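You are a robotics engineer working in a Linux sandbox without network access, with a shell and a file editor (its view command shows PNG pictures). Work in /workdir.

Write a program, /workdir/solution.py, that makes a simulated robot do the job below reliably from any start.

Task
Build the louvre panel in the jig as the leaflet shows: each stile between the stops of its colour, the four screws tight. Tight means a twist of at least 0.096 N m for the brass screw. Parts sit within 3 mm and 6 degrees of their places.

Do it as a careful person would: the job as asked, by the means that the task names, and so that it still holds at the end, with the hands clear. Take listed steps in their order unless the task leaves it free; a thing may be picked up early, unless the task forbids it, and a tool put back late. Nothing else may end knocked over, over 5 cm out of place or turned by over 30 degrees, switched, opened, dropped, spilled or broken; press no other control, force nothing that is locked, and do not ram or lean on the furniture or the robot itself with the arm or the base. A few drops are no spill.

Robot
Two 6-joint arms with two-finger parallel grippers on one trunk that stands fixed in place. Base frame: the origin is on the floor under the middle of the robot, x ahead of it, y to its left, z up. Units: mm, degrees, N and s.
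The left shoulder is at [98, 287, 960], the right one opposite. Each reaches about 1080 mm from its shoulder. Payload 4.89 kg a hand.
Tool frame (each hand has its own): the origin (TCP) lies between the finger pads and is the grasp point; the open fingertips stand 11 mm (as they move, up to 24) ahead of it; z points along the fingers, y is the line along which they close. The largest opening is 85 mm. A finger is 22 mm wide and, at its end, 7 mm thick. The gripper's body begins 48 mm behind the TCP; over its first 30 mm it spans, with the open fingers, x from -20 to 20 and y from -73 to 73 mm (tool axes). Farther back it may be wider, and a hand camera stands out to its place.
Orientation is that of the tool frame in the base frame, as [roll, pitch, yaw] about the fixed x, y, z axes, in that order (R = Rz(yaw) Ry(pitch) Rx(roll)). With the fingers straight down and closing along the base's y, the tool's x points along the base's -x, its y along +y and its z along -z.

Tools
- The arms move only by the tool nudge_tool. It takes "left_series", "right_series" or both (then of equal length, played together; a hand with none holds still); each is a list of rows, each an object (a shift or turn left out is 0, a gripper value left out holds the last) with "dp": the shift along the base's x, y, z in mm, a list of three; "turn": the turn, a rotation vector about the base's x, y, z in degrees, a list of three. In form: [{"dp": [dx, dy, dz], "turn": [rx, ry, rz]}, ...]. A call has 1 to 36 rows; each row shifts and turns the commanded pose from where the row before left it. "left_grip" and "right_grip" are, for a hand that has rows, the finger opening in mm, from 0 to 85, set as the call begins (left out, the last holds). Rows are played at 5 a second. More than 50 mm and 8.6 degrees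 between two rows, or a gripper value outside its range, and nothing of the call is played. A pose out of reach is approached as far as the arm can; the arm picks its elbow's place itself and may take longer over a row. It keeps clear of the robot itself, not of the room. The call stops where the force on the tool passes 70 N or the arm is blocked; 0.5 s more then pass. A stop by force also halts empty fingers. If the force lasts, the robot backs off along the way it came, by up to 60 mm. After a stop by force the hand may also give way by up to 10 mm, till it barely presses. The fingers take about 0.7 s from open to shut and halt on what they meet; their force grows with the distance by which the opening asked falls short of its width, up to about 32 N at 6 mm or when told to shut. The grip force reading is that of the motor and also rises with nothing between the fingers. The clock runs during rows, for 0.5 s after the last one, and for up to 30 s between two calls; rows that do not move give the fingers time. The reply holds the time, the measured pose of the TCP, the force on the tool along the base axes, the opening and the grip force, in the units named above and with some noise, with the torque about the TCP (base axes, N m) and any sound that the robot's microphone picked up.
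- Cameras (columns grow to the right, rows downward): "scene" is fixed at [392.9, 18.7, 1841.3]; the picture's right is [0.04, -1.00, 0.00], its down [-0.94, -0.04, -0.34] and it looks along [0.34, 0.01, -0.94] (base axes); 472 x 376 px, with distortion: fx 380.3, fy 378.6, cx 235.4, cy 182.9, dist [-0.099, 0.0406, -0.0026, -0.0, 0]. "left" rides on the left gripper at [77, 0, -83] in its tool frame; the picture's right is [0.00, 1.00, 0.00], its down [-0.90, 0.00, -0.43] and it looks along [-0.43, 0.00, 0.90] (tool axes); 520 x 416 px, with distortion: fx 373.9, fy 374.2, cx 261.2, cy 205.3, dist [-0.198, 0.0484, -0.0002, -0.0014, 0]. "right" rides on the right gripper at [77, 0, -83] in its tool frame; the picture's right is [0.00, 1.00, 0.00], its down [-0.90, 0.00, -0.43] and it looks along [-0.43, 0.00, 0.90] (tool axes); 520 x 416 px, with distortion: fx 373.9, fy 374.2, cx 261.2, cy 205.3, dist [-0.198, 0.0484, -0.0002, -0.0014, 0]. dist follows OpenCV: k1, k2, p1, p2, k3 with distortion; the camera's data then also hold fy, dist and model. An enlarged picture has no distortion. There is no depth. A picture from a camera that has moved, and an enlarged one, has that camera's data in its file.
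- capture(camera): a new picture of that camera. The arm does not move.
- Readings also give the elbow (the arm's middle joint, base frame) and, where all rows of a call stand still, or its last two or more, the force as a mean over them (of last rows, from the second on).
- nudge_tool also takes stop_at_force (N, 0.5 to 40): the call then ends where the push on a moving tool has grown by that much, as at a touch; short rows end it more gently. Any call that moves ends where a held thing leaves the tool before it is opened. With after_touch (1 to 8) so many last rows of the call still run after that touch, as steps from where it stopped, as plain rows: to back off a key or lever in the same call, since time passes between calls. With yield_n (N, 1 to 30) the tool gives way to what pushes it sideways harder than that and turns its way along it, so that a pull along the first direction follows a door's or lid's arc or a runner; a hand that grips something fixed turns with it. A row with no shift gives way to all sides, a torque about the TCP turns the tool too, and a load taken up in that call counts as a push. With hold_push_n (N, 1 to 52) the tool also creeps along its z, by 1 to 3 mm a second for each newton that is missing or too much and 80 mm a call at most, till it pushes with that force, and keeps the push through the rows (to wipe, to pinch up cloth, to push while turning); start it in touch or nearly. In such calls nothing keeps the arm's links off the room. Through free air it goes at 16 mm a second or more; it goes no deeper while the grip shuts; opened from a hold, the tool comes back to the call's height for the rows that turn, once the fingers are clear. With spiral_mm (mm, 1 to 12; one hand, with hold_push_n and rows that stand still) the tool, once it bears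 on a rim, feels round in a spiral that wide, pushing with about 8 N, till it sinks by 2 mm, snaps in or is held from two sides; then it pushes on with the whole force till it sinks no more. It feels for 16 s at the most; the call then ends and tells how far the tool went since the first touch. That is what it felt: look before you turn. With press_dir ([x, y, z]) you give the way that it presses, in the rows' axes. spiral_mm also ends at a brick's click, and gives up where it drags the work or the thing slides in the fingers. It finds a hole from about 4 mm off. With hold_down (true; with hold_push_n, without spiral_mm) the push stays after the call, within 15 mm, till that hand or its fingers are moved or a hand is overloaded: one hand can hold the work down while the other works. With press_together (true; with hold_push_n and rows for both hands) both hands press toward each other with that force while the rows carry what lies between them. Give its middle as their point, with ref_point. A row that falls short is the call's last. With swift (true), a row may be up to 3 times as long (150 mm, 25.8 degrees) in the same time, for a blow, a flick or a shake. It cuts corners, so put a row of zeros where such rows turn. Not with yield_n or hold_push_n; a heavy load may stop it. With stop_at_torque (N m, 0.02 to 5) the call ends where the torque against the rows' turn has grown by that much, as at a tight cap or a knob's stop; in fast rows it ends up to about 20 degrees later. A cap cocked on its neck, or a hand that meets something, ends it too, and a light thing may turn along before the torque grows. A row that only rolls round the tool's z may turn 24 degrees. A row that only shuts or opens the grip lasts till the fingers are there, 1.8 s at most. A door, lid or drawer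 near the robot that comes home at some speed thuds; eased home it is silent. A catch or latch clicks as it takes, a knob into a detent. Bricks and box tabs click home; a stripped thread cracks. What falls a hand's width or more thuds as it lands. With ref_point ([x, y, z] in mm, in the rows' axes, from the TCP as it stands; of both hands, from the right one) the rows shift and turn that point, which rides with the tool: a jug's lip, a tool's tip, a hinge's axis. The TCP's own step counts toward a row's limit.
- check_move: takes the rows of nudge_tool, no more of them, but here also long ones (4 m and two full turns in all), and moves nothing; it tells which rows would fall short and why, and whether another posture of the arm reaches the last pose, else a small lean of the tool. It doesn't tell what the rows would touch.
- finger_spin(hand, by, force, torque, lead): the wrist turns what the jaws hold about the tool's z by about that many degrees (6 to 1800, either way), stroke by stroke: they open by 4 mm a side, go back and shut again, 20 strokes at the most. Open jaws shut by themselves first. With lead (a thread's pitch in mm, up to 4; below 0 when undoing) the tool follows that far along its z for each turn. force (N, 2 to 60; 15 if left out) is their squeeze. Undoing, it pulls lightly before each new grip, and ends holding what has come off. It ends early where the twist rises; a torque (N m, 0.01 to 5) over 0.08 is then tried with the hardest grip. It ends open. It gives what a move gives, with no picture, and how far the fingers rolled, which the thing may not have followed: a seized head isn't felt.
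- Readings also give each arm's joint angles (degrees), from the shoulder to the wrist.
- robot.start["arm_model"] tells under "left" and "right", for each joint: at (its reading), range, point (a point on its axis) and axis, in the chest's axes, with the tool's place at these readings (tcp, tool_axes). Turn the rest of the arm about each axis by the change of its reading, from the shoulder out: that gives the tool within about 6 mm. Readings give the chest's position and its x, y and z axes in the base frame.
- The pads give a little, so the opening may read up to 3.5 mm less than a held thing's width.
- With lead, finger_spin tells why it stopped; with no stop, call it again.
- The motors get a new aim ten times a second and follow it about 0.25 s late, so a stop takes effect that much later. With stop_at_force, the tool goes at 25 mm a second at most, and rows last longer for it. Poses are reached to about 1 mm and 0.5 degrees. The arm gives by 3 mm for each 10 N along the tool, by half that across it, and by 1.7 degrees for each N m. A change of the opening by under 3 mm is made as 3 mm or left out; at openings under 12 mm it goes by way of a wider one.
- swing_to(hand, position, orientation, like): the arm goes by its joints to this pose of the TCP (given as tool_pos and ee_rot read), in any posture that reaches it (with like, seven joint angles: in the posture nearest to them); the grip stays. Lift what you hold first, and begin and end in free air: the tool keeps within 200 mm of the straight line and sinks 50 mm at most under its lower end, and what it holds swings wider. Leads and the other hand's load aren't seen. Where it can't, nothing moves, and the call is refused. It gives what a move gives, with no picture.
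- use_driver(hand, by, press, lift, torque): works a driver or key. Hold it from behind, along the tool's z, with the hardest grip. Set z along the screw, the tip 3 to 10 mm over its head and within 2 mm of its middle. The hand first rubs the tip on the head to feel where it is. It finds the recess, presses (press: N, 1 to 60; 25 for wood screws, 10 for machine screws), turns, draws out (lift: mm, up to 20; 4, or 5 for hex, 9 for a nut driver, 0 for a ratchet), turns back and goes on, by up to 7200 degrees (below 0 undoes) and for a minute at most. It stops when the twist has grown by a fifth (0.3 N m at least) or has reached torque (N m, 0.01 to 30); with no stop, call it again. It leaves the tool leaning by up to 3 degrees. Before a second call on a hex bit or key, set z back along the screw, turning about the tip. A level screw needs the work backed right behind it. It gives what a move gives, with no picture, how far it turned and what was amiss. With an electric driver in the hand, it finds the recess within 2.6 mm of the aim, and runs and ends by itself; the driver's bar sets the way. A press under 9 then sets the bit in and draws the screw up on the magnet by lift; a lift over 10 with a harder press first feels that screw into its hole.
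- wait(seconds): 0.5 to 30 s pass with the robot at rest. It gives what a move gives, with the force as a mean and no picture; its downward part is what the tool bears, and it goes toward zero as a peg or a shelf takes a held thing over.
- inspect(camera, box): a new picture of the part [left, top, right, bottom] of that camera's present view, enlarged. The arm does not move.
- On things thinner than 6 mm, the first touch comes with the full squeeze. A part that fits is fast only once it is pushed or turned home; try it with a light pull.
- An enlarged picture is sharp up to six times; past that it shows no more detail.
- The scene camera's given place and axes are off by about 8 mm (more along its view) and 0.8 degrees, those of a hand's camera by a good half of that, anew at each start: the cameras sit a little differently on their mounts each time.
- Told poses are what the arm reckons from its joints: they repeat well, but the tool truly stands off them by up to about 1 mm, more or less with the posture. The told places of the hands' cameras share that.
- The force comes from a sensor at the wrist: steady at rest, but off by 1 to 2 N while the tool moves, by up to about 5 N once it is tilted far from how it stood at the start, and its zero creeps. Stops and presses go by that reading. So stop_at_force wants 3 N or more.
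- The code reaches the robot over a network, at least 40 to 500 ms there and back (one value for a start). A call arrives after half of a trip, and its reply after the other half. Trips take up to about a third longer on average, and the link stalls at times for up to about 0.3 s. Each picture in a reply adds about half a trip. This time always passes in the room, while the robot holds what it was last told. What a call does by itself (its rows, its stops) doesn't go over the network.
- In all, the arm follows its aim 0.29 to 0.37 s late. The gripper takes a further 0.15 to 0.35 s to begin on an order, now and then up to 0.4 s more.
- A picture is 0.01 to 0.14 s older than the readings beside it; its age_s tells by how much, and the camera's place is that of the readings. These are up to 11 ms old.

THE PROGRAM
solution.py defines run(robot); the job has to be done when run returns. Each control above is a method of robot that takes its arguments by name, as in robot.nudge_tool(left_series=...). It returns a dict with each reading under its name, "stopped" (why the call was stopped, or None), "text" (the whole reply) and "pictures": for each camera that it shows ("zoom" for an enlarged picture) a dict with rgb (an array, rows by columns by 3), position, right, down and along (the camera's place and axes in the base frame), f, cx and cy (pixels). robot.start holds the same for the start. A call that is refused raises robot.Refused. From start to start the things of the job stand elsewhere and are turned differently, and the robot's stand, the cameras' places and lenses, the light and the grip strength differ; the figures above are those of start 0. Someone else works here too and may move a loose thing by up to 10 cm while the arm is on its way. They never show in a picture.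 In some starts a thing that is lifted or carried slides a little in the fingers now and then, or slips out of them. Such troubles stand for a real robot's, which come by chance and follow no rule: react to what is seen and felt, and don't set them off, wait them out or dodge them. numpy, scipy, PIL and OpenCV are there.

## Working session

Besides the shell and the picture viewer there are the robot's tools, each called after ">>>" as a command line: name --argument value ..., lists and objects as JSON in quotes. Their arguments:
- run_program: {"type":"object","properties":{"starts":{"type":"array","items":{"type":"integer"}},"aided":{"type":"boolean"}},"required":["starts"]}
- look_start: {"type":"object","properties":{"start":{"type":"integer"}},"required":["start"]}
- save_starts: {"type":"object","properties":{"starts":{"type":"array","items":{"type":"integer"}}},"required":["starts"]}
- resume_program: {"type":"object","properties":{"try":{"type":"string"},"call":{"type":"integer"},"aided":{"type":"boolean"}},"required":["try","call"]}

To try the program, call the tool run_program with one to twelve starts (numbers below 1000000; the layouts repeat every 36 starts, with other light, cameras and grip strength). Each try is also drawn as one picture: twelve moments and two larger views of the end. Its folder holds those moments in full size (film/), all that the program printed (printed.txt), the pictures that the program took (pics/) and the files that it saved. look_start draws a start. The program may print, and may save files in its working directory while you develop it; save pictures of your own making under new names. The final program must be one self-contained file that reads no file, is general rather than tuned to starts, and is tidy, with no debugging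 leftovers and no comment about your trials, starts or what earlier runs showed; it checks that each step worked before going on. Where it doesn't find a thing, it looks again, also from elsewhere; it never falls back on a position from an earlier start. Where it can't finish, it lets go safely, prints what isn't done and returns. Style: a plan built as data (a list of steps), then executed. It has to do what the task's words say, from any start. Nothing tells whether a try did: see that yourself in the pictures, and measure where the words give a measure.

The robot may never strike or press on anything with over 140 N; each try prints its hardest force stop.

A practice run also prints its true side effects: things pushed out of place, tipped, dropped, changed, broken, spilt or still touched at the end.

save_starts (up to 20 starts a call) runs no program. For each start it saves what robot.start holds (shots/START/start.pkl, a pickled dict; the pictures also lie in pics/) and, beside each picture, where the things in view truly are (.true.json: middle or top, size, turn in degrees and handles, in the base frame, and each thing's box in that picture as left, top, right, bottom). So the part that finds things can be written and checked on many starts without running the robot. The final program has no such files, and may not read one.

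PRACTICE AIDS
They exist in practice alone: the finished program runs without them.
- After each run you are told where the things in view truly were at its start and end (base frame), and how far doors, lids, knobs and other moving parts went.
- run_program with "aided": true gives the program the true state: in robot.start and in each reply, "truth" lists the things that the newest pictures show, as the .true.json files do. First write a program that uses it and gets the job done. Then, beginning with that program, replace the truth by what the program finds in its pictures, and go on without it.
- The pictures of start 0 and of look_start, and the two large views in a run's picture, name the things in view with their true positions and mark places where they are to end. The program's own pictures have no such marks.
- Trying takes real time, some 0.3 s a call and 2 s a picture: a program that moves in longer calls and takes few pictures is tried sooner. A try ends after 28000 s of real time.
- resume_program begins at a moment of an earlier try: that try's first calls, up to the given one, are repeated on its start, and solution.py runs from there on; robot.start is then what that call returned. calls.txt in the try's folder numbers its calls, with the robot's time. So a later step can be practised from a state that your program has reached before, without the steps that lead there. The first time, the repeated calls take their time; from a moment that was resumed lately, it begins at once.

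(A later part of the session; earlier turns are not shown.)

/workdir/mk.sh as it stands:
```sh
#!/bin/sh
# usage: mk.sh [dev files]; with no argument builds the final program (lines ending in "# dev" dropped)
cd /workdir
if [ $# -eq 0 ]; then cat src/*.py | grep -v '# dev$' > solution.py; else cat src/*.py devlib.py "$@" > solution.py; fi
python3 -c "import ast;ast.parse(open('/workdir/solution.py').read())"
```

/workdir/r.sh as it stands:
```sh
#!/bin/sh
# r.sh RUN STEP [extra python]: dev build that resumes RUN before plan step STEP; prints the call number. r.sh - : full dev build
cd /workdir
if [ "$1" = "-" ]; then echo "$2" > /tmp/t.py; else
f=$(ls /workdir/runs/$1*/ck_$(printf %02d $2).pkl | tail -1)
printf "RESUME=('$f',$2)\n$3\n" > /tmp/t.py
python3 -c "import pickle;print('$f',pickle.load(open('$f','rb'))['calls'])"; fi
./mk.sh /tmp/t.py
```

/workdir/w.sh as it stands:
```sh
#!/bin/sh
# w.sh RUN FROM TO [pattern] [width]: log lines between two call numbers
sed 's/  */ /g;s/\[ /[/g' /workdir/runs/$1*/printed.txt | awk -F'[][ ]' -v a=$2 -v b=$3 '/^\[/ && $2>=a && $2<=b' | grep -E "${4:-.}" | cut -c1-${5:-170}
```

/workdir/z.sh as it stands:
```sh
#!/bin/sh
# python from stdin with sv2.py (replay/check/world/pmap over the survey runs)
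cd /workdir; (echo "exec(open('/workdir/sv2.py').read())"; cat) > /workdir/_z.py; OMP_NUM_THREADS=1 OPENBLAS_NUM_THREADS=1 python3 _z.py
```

```bash
cd /workdir; cat src/60*; ./w.sh 063_start314 395 425 'refit|TROUBLE|grasp' 170;  ./w.sh 063_start314 514 545 'refit|TROUBLE|grasp' 170; ./w.sh 063_start315 735 785 'refit|TROUBLE|grasp|found driver' 170
```

```text
# ---------------------------------------------------------------- slats
# The grooves slope so that only the right hand can follow them; the left one fetches the slats for it.

SLAT_SLACK = (6, 0.3, 5, 0.5, 5, 0.5)


def pick_slat(shop, name):
    """Takes a slat near one end: by its faces where it stands on edge, by its edges where it lies flat."""
    hand = shop.left
    T = shop.locate(hand, name, shop.survey_supplies)
    if abs(T[2, 2]) > 0.7:  # the hand leans off the middle to leave room for the other, the more so with its camera inward
        options = bar_grasps(SLAT, T, (20, 13), (-52, -60, -68), (30, 24, 38), 30)
        inward = bar_grasps(SLAT, T, (20, 13), (-60, -68), (38, 46))
    else:
        options = inward = bar_grasps(SLAT, T, (), (-52, -44, -60, -68), range(-24, 41, 8), 8)
    options = options + [(cost + 1, width, grasp @ turn(z=180)) for cost, width, grasp in inward]
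    take(hand, name, choose_grasp(hand, name, options, (), 50.0), (1.5, 2, 1, 1, 0.3, 1), 50.0)


def watch_load(hand, far, yaw, tilt):
    """The other hand's view of the slat in this hand, and the slat's pose in it."""
    guess = hand.pose @ hand.load[1]
    view = hand.other.look_at(guess[:3, 3], far, yaw, tilt, (0, 15, -15, 30, -30), grip=50.0)
    view.blinds.append((gripper_shape(hand.gap), hand.pose))
    fit = fit_slid(hand, hand.pose, [view], SLAT_SLACK)
    keep("watch", view, T=fit.pose)  # dev
    note("watch", fit.share, fit.support, np.r_[difference(np.eye(4), inverse(guess) @ fit.pose)])  # dev
    if fit.share < 0.55:
        raise Trouble(f"the slat has shifted in the {hand.side} hand")
    view.blinds.append((SLAT, fit.pose))
    return view, fit.pose


def meeting(shop):
    """Where over the jig to pass the slat on, and its pose in the left hand for that."""
    left, right = shop.left, shop.right
    helds = [T for T in (left.load[1] @ half for half in HALF_TURNS) if inverse(T)[0, 3] > 0]
    options = [(right.jig @ flat(x, y, 125, yaw) @ turn(x=roll), held)
               for x, y in ((-20, -20), (-50, 20)) for yaw in (90, 70, 110, 180, 0) for roll in range(-45, 46, 15) for held in helds]
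    costs = np.arange(len(options)) * 0.02
    for hand, poses in ((left, [T @ inverse(held) for T, held in options]), (right, [T @ FINGERS_DOWN for T, _ in options])):
        poses = np.array(poses)
        costs += hand.price(poses, 50.0) + 10 * (1 + poses[:, 2, 2]) ** 2
    note("meeting", costs.min(), options[costs.argmin()][0])  # dev
    return options[costs.argmin()]


def hand_over(shop, depth):
    """Passes the slat from the left hand to the right one, which grips it so deep."""
    left, right = shop.left, shop.right
    shop.park(right)
    place, held = meeting(shop)
    left.load = SLAT, held
    left.travel(place @ inverse(held))
    _, slat = watch_load(left, 210, (yaw_of(place) - 25) % 180 - 45, 45)
    left.load = SLAT, inverse(left.pose) @ slat
    grasps = np.array([grasp_pose(7, 19 - depth, offset, 0, 0) for offset in range(-20, -57, -6)])
    pass_on(left, 7.0, grasps[np.minimum(right.room(slat @ grasps, 22.0, skip=("other load",)), 5).argmax()])


def slide_down(hand, length, force):
    """Goes along the grooves by whole steps of the arm. Tells whether it met something."""
    steps = int(round(length / np.sqrt(2)))
    marks = [*range(2, abs(steps), 2), abs(steps)]
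    return hand.play([moved(hand.aim, np.sign(steps) * k * np.array([0, 1, -1])) for k in marks], stop_at_force=force)


def sight_slat(shop):
    """Brings the slat's pose in the right hand up to date; the left camera sees its face, and so how it has slid.

    Tells how far across the grooves the right camera sees the panel off its known place."""
    hand = shop.right
    view, seen = watch_load(hand, 230, -90, 45)
    guess = hand.pose @ hand.load[1]
    (x, _, z), (_, pitch, _) = difference(np.eye(4), inverse(guess) @ inverse(panel_offset(shop, view)) @ seen)
    hand.load = SLAT, nudged(hand.load[1], (x, 0, z, 0, pitch, 0))
    across = panel_offset(shop, hand.look())[:3, 3] @ guess[:3, 1]
    note("sight", np.array([x, z, pitch]), across)  # dev
    return across


def enter_slat(shop, place):
    """Slides the slat into its grooves as far as the fingers can follow, and lets go. Tells how far it has yet to go."""
    hand = shop.right

    def short():
        return (inverse(seat) @ hand.pose @ hand.load[1])[2, 3]

    shop.park(shop.left)
    hand.travel(place @ shift(z=66) @ inverse(hand.load[1]))
    for dx, dy in SEARCH:
        seat = place @ shift(y=sight_slat(shop))
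        goals = np.array([seat @ shift(dx, 0.9 * dy, z) @ inverse(hand.load[1]) for z in range(12, 55)])
        stop = 12 + np.argmax(np.r_[hand.room(goals[:16], 11.0) > 0.5, True])
        hand.line(goals[-1], 6)
        hand.settle(goals[-1])
        note("slat at", dx, dy, stop, (inverse(seat) @ hand.pose @ hand.load[1]))  # dev
        slide_down(hand, short() - stop, 4.0)
        left_to_go = short()
        note("slid", left_to_go, hand.force, hand.torque)  # dev
        if left_to_go < 30.5:
            hand.release(11)
            slide_down(hand, -18, 15.0)
            return left_to_go
        slide_down(hand, left_to_go - 54, 15.0)
    raise Trouble("the slat does not enter its grooves")


def push_slat(shop, place, out):
    """Pushes a slat that stands out by so much to the ends of its grooves, with the shut fingertips."""
    hand, push = shop.right, place @ shift(y=4) @ grasp_pose(0, 19, -10, 0, 0)
    hand.travel(push @ shift(z=-out - 8), 0.0)
    slide_down(hand, out + 9, 5.0)
    note("pushed", (inverse(push) @ hand.pose)[:3, 3], hand.force)  # dev
    hand.line(hand.aim @ shift(z=-50), 15)


def slat_in_grooves(shop, name, place):
    """Looks for a slat in the grooves. Tells how far its ends are off their places, or None if there is none."""
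    world = shop.world
    shop.park(shop.left)
    view = view_panel(shop, min(apply(inverse(shop.right.jig), place[:3, 3])[1] - 45, 0) + (0, -20, 20)[shop.tries % 3])
    fits = [Fit(SLAT, place @ shift(z=out), [view], (2, 0.5, 5, 1, 2, 0.3), world.things(skip=(name,))) for out in (0, 10, 20, 30)]
    fit = max(fits, key=lambda fit: fit.share - 0.1 * (fit is not fits[0]))
    note("MISS", name, np.array([fit.share for fit in fits]), miss_of(fit.pose, place, 80).ravel())  # dev
    if fit.share < 0.55 or abs((inverse(place) @ fit.pose)[1, 3]) > 2.5:
        return None
    world.put(name, SLAT, fit.pose)
    return miss_of(fit.pose, place, 80)


def fit_slat(shop, name, y, depth):
    def place():
        return between_stiles(shop, y, 19) @ turn(x=45)

    held = name in (shop.left.held, shop.right.held)
    miss = slat_in_grooves(shop, name, place()) if shop.tries and not held else None
    if miss is not None:
        push_slat(shop, place(), np.linalg.norm(miss, axis=1).max())
    else:
        if not held:
            shop.park(shop.right)
            pick_slat(shop, name)
        if shop.right.held != name:
            hand_over(shop, depth)
        out = enter_slat(shop, place())
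        shop.world.lost[name] = place()
        push_slat(shop, place(), out)
    miss = slat_in_grooves(shop, name, place())
    if miss is None or miss[:, 2].max() > 1.8 or np.linalg.norm(miss, axis=1).max() > 3.5:
        raise Trouble("the slat is not home")
    shop.seated.add(name)
[398 715] refit slat 4 0.84 0.56 <[715. 159.6 766. ] r[-4.5 0. 178. ]> [-8.11 -1.9 -0.14 0.14 -0.04 0.54]
[398 715] grasp slat 4 0.99 7.00 17.00 <[68.2 -0. 25.1] r[180. 30. -0.]>
[402 720] refit slat 4 0.67 0.34 <[715. 159.3 765.9] r[-4.4 0. 178.1]> [0.02 -0.24 -0.03 -0.11 -0. 0.11]
[403 720] TROUBLE slide in slat 4 the slat 4 does not show where it was None None
[409 731] refit blue stile 0.90 0.84 <[868.2 -49.9 770.5] r[-0. -0. 90.]> [-0.08 0.1 0.48 0.02 -0.05 0.12]
[409 731] refit red stile 0.85 0.72 <[687.3 -49.6 770.9] r[-0. 0. -90.1]> [-0.33 -0.06 0.91 0.01 0.05 -0.07]
[422 753] refit slat 4 1.00 0.98 <[723.5 157.9 766.2] r[-0.3 0. 178. ]> [0.36 0.02 0.07 -0.35 0.01 -0.07]
[422 753] grasp slat 4 0.00 7.00 17.00 <[60.2 -0. 25.1] r[180. 30. -0.]>
[517 937] refit slat 6 1.00 1.00 <[728.9 317.5 766.6] r[1.3 -0. 177.9]> [0.73 0.38 -0.02 0.04 -0. -0.13]
[517 937] grasp slat 6 0.00 7.00 17.00 <[60.2 -0. 25.1] r[180. 30. -0.]>
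[521 942] refit slat 6 0.76 0.29 <[729.6 317.6 767. ] r[0.3 -0. 177.4]> [0.72 0.13 0.48 1.04 -0.03 -0.42]
[522 942] TROUBLE slide in slat 6 the slat 6 does not show where it was None None
[528 952] refit blue stile 0.92 0.85 <[868.4 -49.6 770.3] r[-0. -0. 90.]> [0.26 0.22 0.31 0. -0. -0.02]
[528 952] refit red stile 0.80 0.59 <[687.7 -49.6 770.1] r[-0. 0. -90.]> [0.11 0.16 0.07 0. 0.01 0.07]
[541 974] refit slat 6 1.00 1.00 <[729. 317.4 766.5] r[1. -0. 177.9]> [0.59 -0.07 -0.04 0.36 -0.01 0.02]
[541 974] grasp slat 6 1.33 7.00 17.00 <[76.2 -0. 25.1] r[180. 30. -0.]>
[545 980] refit slat 6 0.94 0.87 <[729.9 317.6 767. ] r[0.7 -0. 177.8]> [0.97 0.22 0.52 0.33 0.02 -0.09]
[740 1333] refit driver 0.43 0.31 <[770.2 469.8 966.3] r[-0.2 -0.1 -155.2]> [-1.64 -3.4 0. -0.16 0.01 3.64]
[741 1333] TROUBLE tighten screw 1 the electric driver is not where it was None None
[753 1346] found driver <[770. 471.5 965.9] r[0.5 -0.8 37.5]>
[756 1353] refit driver 0.98 0.97 <[770.4 471. 966. ] r[0.7 -0.8 37.2]> [0.46 -0.5 0.16 0.2 0.1 -0.24]
[756 1353] refit tool block 0.94 0.77 <[732.6 459.6 740. ] r[0. 0. 21.4]> [0.22 -0.58 0. 0. -0. 0.29]
[756 1353] grasp driver 0.00 42.00 52.00 <[0. 0. -24.] r[180. 46. 180.]>
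[760 1359] refit driver 0.73 0.35 <[770.2 470.8 966.3] r[0.6 -0.8 36.6]> [-0.23 -0.16 0.31 -0.11 0. -0.59]
[761 1359] TROUBLE tighten screw 1 the driver does not show where it was None None
[773 1374] found driver <[769.9 471. 966.3] r[0.6 -1.2 37.3]>
[776 1382] refit driver 0.97 0.95 <[770.2 470.9 966.4] r[0.7 -1. 37.2]> [0.26 -0.14 0.14 -0.06 0.11 -0.17]
[776 1382] refit tool block 0.91 0.67 <[732.6 459.5 740. ] r[0. -0. 21.4]> [0. -0.01 0. 0. -0. 0.02]
[776 1382] grasp driver 10.00 42.00 52.00 <[0. 0. -24.] r[180. 46. -90.]>
[780 1390] refit driver 0.98 0.93 <[769.1 470.7 966.8] r[0.7 -1.3 37.3]> [-1.1 -0.19 0.35 0.17 -0.22 0.09]
```

```bash
cd /workdir; for i in $(seq 50); do if pgrep -f _z.p >/dev/null; then sleep 10; else break; fi; done; cat /tmp/simb.txt | cut -c1-180
```

```text
36 [849.0, 411.0] 78 ((0.8), 9.0, 19.0) ([60, 400], -75) ((1.8), 9.0, 19.0) TAKEN
37 [926.0, 235.0] -145 ((4.3), 9.0, 19.0) TAKEN
37 [950.0, 79.0] 176 (11,) ((15.6), 24.0, 29.0) ([-120, 189], -150) ((4.0), 9.0, 14.0) TAKEN
39 [867.0, 453.0] 69 (11,) ((9.8), 24.0, 34.0) ([81, 220], -60) ((1.1), 9.0, 19.0) ([161, 460], -105) ((0.9), 9.0, 19.0) TAKEN
41 [849.0, 381.0] 132 (11,) ((6.1), 18.0, 28.0) ([101, 370], -105) ((1.0), 9.0, 19.0) TAKEN
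41 [885.0, 300.0] -34 (11,) ((3.3), 18.0, 28.0) ([141, 370], -105) ((2.0), 9.0, 19.0) TAKEN
43 [974.0, 316.0] -32 ((6.6), 24.0, 34.0) ([62, 399], -90) ((2.0), 9.0, 19.0) TAKEN
44 [877.0, 141.0] 177 ((3.0), 24.0, 34.0) ([-120, 279], -120) ((1.1), 9.0, 19.0) TAKEN
45 [873.0, 93.0] -169 ((3.0), 24.0, 34.0) ([-120, 460], -120) ((3.4), 9.0, 19.0) TAKEN
46 [935.0, 79.0] 177 ((2.7), 9.0, 19.0) ([-41, 189], 90) ((2.6), 9.0, 19.0) TAKEN
47 [884.0, 371.0] -67 ((2.8), 9.0, 19.0) ([-120, 280], -120) ((1.1), 9.0, 19.0) TAKEN
51 [933.0, 346.0] -133 ((3.2), 9.0, 19.0) TAKEN
52 [868.0, 232.0] -112 (11,) ((2.6), 18.0, 28.0) ([81, 310], -105) ((1.9), 9.0, 19.0) TAKEN
53 [926.0, 392.0] 140 (11,) ((4.2), 24.0, 34.0) ([79, 251], 30) ((1.6), 9.0, 19.0) ([139, 431], -120) ((2.2), 9.0, 19.0) TAKEN
53 [950.0, 20.0] -148 ((6.1), 9.0, 19.0) ([79, 401], -90) ((2.1), 9.0, 19.0) TAKEN
54 [969.0, 478.0] -45 ((2.5), 9.0, 19.0) ([181, 249], 90) ((8.0), 9.0, 19.0) TAKEN
55 [1044.0, 405.0] -89 (11,) ((8.6), 24.0, 34.0) ([80, 369], -90) ((2.5), 9.0, 19.0) TAKEN
56 [1035.0, 273.0] -23 (11,) ((15.7), 24.0, 34.0) ([59, 311], -105) ((2.3), 9.0, 19.0) TAKEN
57 [976.0, 384.0] -92 (11,) ((9.8), 9.0, 19.0) ([40, 220], 45) ((0.8), 9.0, 19.0) ([-40, 430], -90) ((2.8), 9.0, 19.0) TAKEN
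59 [859.0, 404.0] -167 ((2.3), 9.0, 19.0) ([80, 370], -90) ((1.0), 9.0, 19.0) TAKEN
59 [941.0, 96.0] -46 ((1.2), 9.0, 19.0) ([80, 370], -105) ((1.0), 9.0, 19.0) TAKEN
61 [930.0, 544.0] 168 (11,) ((13.1), 24.0, 34.0) ([61, 219], 45) ((0.8), 9.0, 19.0) ([81, 339], -105) ((1.2), 9.0, 19.0) TAKEN
63 [954.0, 394.0] 179 (11,) ((5.7), 24.0, 34.0) ([38, 280], -15) ((1.6), 9.0, 19.0) ([58, 370], -90) ((1.9), 9.0, 19.0) TAKEN
64 [882.0, 361.0] -107 ((2.9), 9.0, 19.0) TAKEN
65 [894.0, 283.0] -166 ((4.4), 9.0, 19.0) TAKEN
67 [956.0, 403.0] 155 ((8.8), 24.0, 34.0) ([-120, 460], -120) ((2.3), 9.0, 19.0) TAKEN
68 [1060.0, 370.0] -134 (11,) ((8.4), 18.0, 28.0) ([80, 400], -90) ((1.1), 9.0, 19.0) TAKEN
68 [876.0, 264.0] 7 ((1.2), 9.0, 19.0) ([80, 340], -90) ((1.1), 9.0, 19.0) TAKEN
69 [1021.0, 277.0] -63 (11,) ((11.3), 24.0, 34.0) ([-81, 430], -60) ((4.5), 9.0, 19.0) TAKEN
69 [927.0, 95.0] -143 (11,) ((3.6), 24.0, 34.0) ([39, 190], 30) ((1.8), 9.0, 19.0) ([-81, 430], -75) ((2.6), 9.0, 19.0) TAKEN
70 [869.0, 481.0] 34 ((6.6), 24.0, 34.0) ([79, 340], -90) ((2.6), 9.0, 19.0) TAKEN
70 [840.0, 242.0] -2 ((4.2), 24.0, 34.0) ([79, 340], -90) ((2.6), 9.0, 19.0) TAKEN
71 [955.0, 306.0] 24 (11,) ((3.8), 18.0, 28.0) ([-60, 190], 30) ((2.6), 9.0, 19.0) TAKEN
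```

```bash
cd /workdir; cat sim_d.py; timeout 570 ./z.sh < sim_d.py > /tmp/simd.txt 2>&1; cut -c1-200 /tmp/simd.txt
```

```text
def sim(d):
    quiet();shop=built(d);hand=L=shop.left;r=shop.right;W=shop.world;log=[]
    for h in(L,r): h.look=lambda:None;h.rest=lambda *a:None;h.force=np.zeros(3)
    W.refit=lambda *a:True
    def grip(o): hand.gap=G[0] if o==0 else o
    hand.grip=grip;G=[9]
    global note
    note=lambda *a:log.append('g%.0f'%a[2]) if a[0]=='grasp' else log.append('h%.0f'%a[1]) if a[0]=='hold' else None
    def attempt(tag,f):
        try: f()
        except Trouble as t: log.append('!!'+tag+':'+str(t))
    for k,(name,(side,end)) in enumerate(zip(SCREWS,itertools.product((1,-1),(-1,1)))):
        def f():
            place=apply(hand.jig,(95*side,HOLE_X*end,44));W.put(name,SCREW,shift(*place[:2],STARTED));T=W.poses.pop(name)
            try:
                look_down_at(shop,place,160)
                if k in(0,2): straighten_bead(shop,side)
                seats=facing(place,STARTED,range(-45,46,15))
                if 'screw block' not in W.poses: return
                B=W.poses['screw block'];hand.look_at(apply(B,(0,0,15)),220,tilt=20)
                for x in(-75,-25,25,75):
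                    W.put(name,SCREW,facing(apply(B,(x,0,0)),BENCH+16,[0])[0])
                    options = [(abs(lean - 15) / 8 + abs(yaw) / 30, 9.0, turn(z=yaw) @ head_grasp(lean)) for lean in (0,10, 16, 22, 28, 33, 37) for yaw in (0, -25, 25, -50, 50,-75,75)]
                    c=choose_grasp(hand,name,options,seats,30.);g=log.pop()
                    if float(g[1:])>15: log.append('!%d/%d%s'%(k,x,g))
                take(hand,name,c,0,30.);seat=seats[best_seat(hand,[above(s,1) for s in seats],30.)];hand.travel(above(seat,21)@inverse(hand.load[1]));hand.line(above(hand.aim,-21));leave(hand,30.)
            finally: W.put(name,SCREW,T);hand.held=hand.load=None
        attempt(name,f)
    G[0]=42
    def g():
        if 'driver' not in W.poses: return
        pick_driver(shop)
        for name in SCREWS:
            def f():
                shop.park(r)
                S_=sorted(driver_seats(shop,name),key=lambda T: (T @ inverse(hand.load[1]))[:3, 2] @ (shoulder("left") - T[:3, 3]));way=best_seat(L,[above(seat,2) for seat in S_],20.)
                L.travel(above(S_[way],22)@inverse(L.load[1]));L.line(above(L.aim,-6))
                [r.look_at(apply(W.poses[name], (0, 0, 22)), 200, yaw, 50, (0, -15, 15)) for yaw in (25, 95)]
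                L.line(above(L.aim,-28))
                hold_bead(shop,name);r.line(above(r.aim,24));shop.park(r);L.line(above(L.aim,32))
            attempt(name,f)
        L.travel(above(flat(*apply(W.poses['tool block'],(HOLDER,0,226.5)),shop.driver_yaw),85)@inverse(L.load[1]))
    attempt('driver',g)
    return d[-2:]+' '+' '.join(log)
print('\n'.join(pmap(sim,surveys())))
multiprocessing.pool.RemoteTraceback: 
"""
Traceback (most recent call last):
  File "/workdir/_z.py", line 29, in sim
    attempt(name,f)
    ~~~~~~~^^^^^^^^
  File "/workdir/_z.py", line 11, in attempt
    try: f()
         ~^^
  File "/workdir/_z.py", line 18, in f
    if k in(0,2): straighten_bead(shop,side)
                  ~~~~~~~~~~~~~~~^^^^^^^^^^^
TypeError: straighten_bead() missing 2 required positional arguments: 'end' and 'force'
"""

The above exception was the direct cause of the following exception:

Traceback (most recent call last):
  File "/workdir/_z.py", line 46, in <module>
    print('\n'.join(pmap(sim,surveys())))
                    ~~~~^^^^^^^^^^^^^^^
  File "<string>", line 41, in pmap
TypeError: straighten_bead() missing 2 required positional arguments: 'end' and 'force'
```

```bash
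cd /workdir; sed -i 's/if k in(0,2): straighten_bead(shop,side)/straighten_bead(shop,side,end,5.)/' sim_d.py; timeout 570 ./z.sh < sim_d.py > /tmp/simd.txt 2>&1; cut -c1-200 /tmp/simd.txt
```

```text
36 g1 h3 h2 h2 h2
37 !0/75g100 !!screw 1:there is no way to grip the screw 1 !1/75g100 !!screw 2:there is no way to grip the screw 2 !2/75g100 !!screw 3:there is no way to grip the screw 3 !3/75g100 !!screw 4:there is 
38 g1 h3 h2 h2 h2
39 g1 h3 h2 h2 h2
40 g0 h3 h2 h1 h2
41 g2 h1 h1 h1 h1
42 g1 h3 h2 h2 h2
43 g0 h3 h2 h1 h2
44 g2 h1 h1 h1 h1
45 g1 h3 h2 h1 h2
46 g1 h3 h2 h1 h2
47 g2 h1 h1 h1 h1
48 g1 h3 h2 h1 h2
49 g2 h1 h1 h1 h1
50 g0 h3 h2 h2 h2
51 g0 h3 h2 h1 h2
52 g1 h3 h2 h2 h2
53 g0 h3 h2 h1 h2
54 g1 h3 h2 h1 h2
55 g0 h3 h2 h2 h2
56 !0/75g100 !!screw 1:there is no way to grip the screw 1 g2 h3 h2 h1 h2
57 !0/75g100 !!screw 1:there is no way to grip the screw 1 g2 h3 h2 h1 h2
58 g2 h1 h1 h1 h1
59 g1 h3 h2 h2 h2
60 g2 h1 h1 h1 h1
61 g2 h1 h2 h1 h1
62 g2 h1 h1 h1 h1
63 g0 h3 h2 h1 h2
64 g0 h3 h2 h1 h2
65 g2 h1 h1 h1 h1
66 g1 h3 h2 h1 h2
67 g2 h1 h1 h1 h1
68 g1 h3 h2 h2 h2
69 g2 h3 h2 h1 h2
70 g0 h3 h2 h2 h2
71 g1 h3 h2 h1 h2
```

```bash
cd /workdir; grep ^37 /tmp/simd.txt | cut -c190-; ./r.sh - "TRIES=8"; rm -rf src_064; cp -r src src_064; python3 -c "print([ (s,s%36) for s in (318,319,320,321,322,323,324,325,326,327,308,312)])"
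```

```text
4:there is no way to grip the screw 4 g2 h3 h2 h1 h2
[(318, 30), (319, 31), (320, 32), (321, 33), (322, 34), (323, 35), (324, 0), (325, 1), (326, 2), (327, 3), (308, 20), (312, 24)]
```

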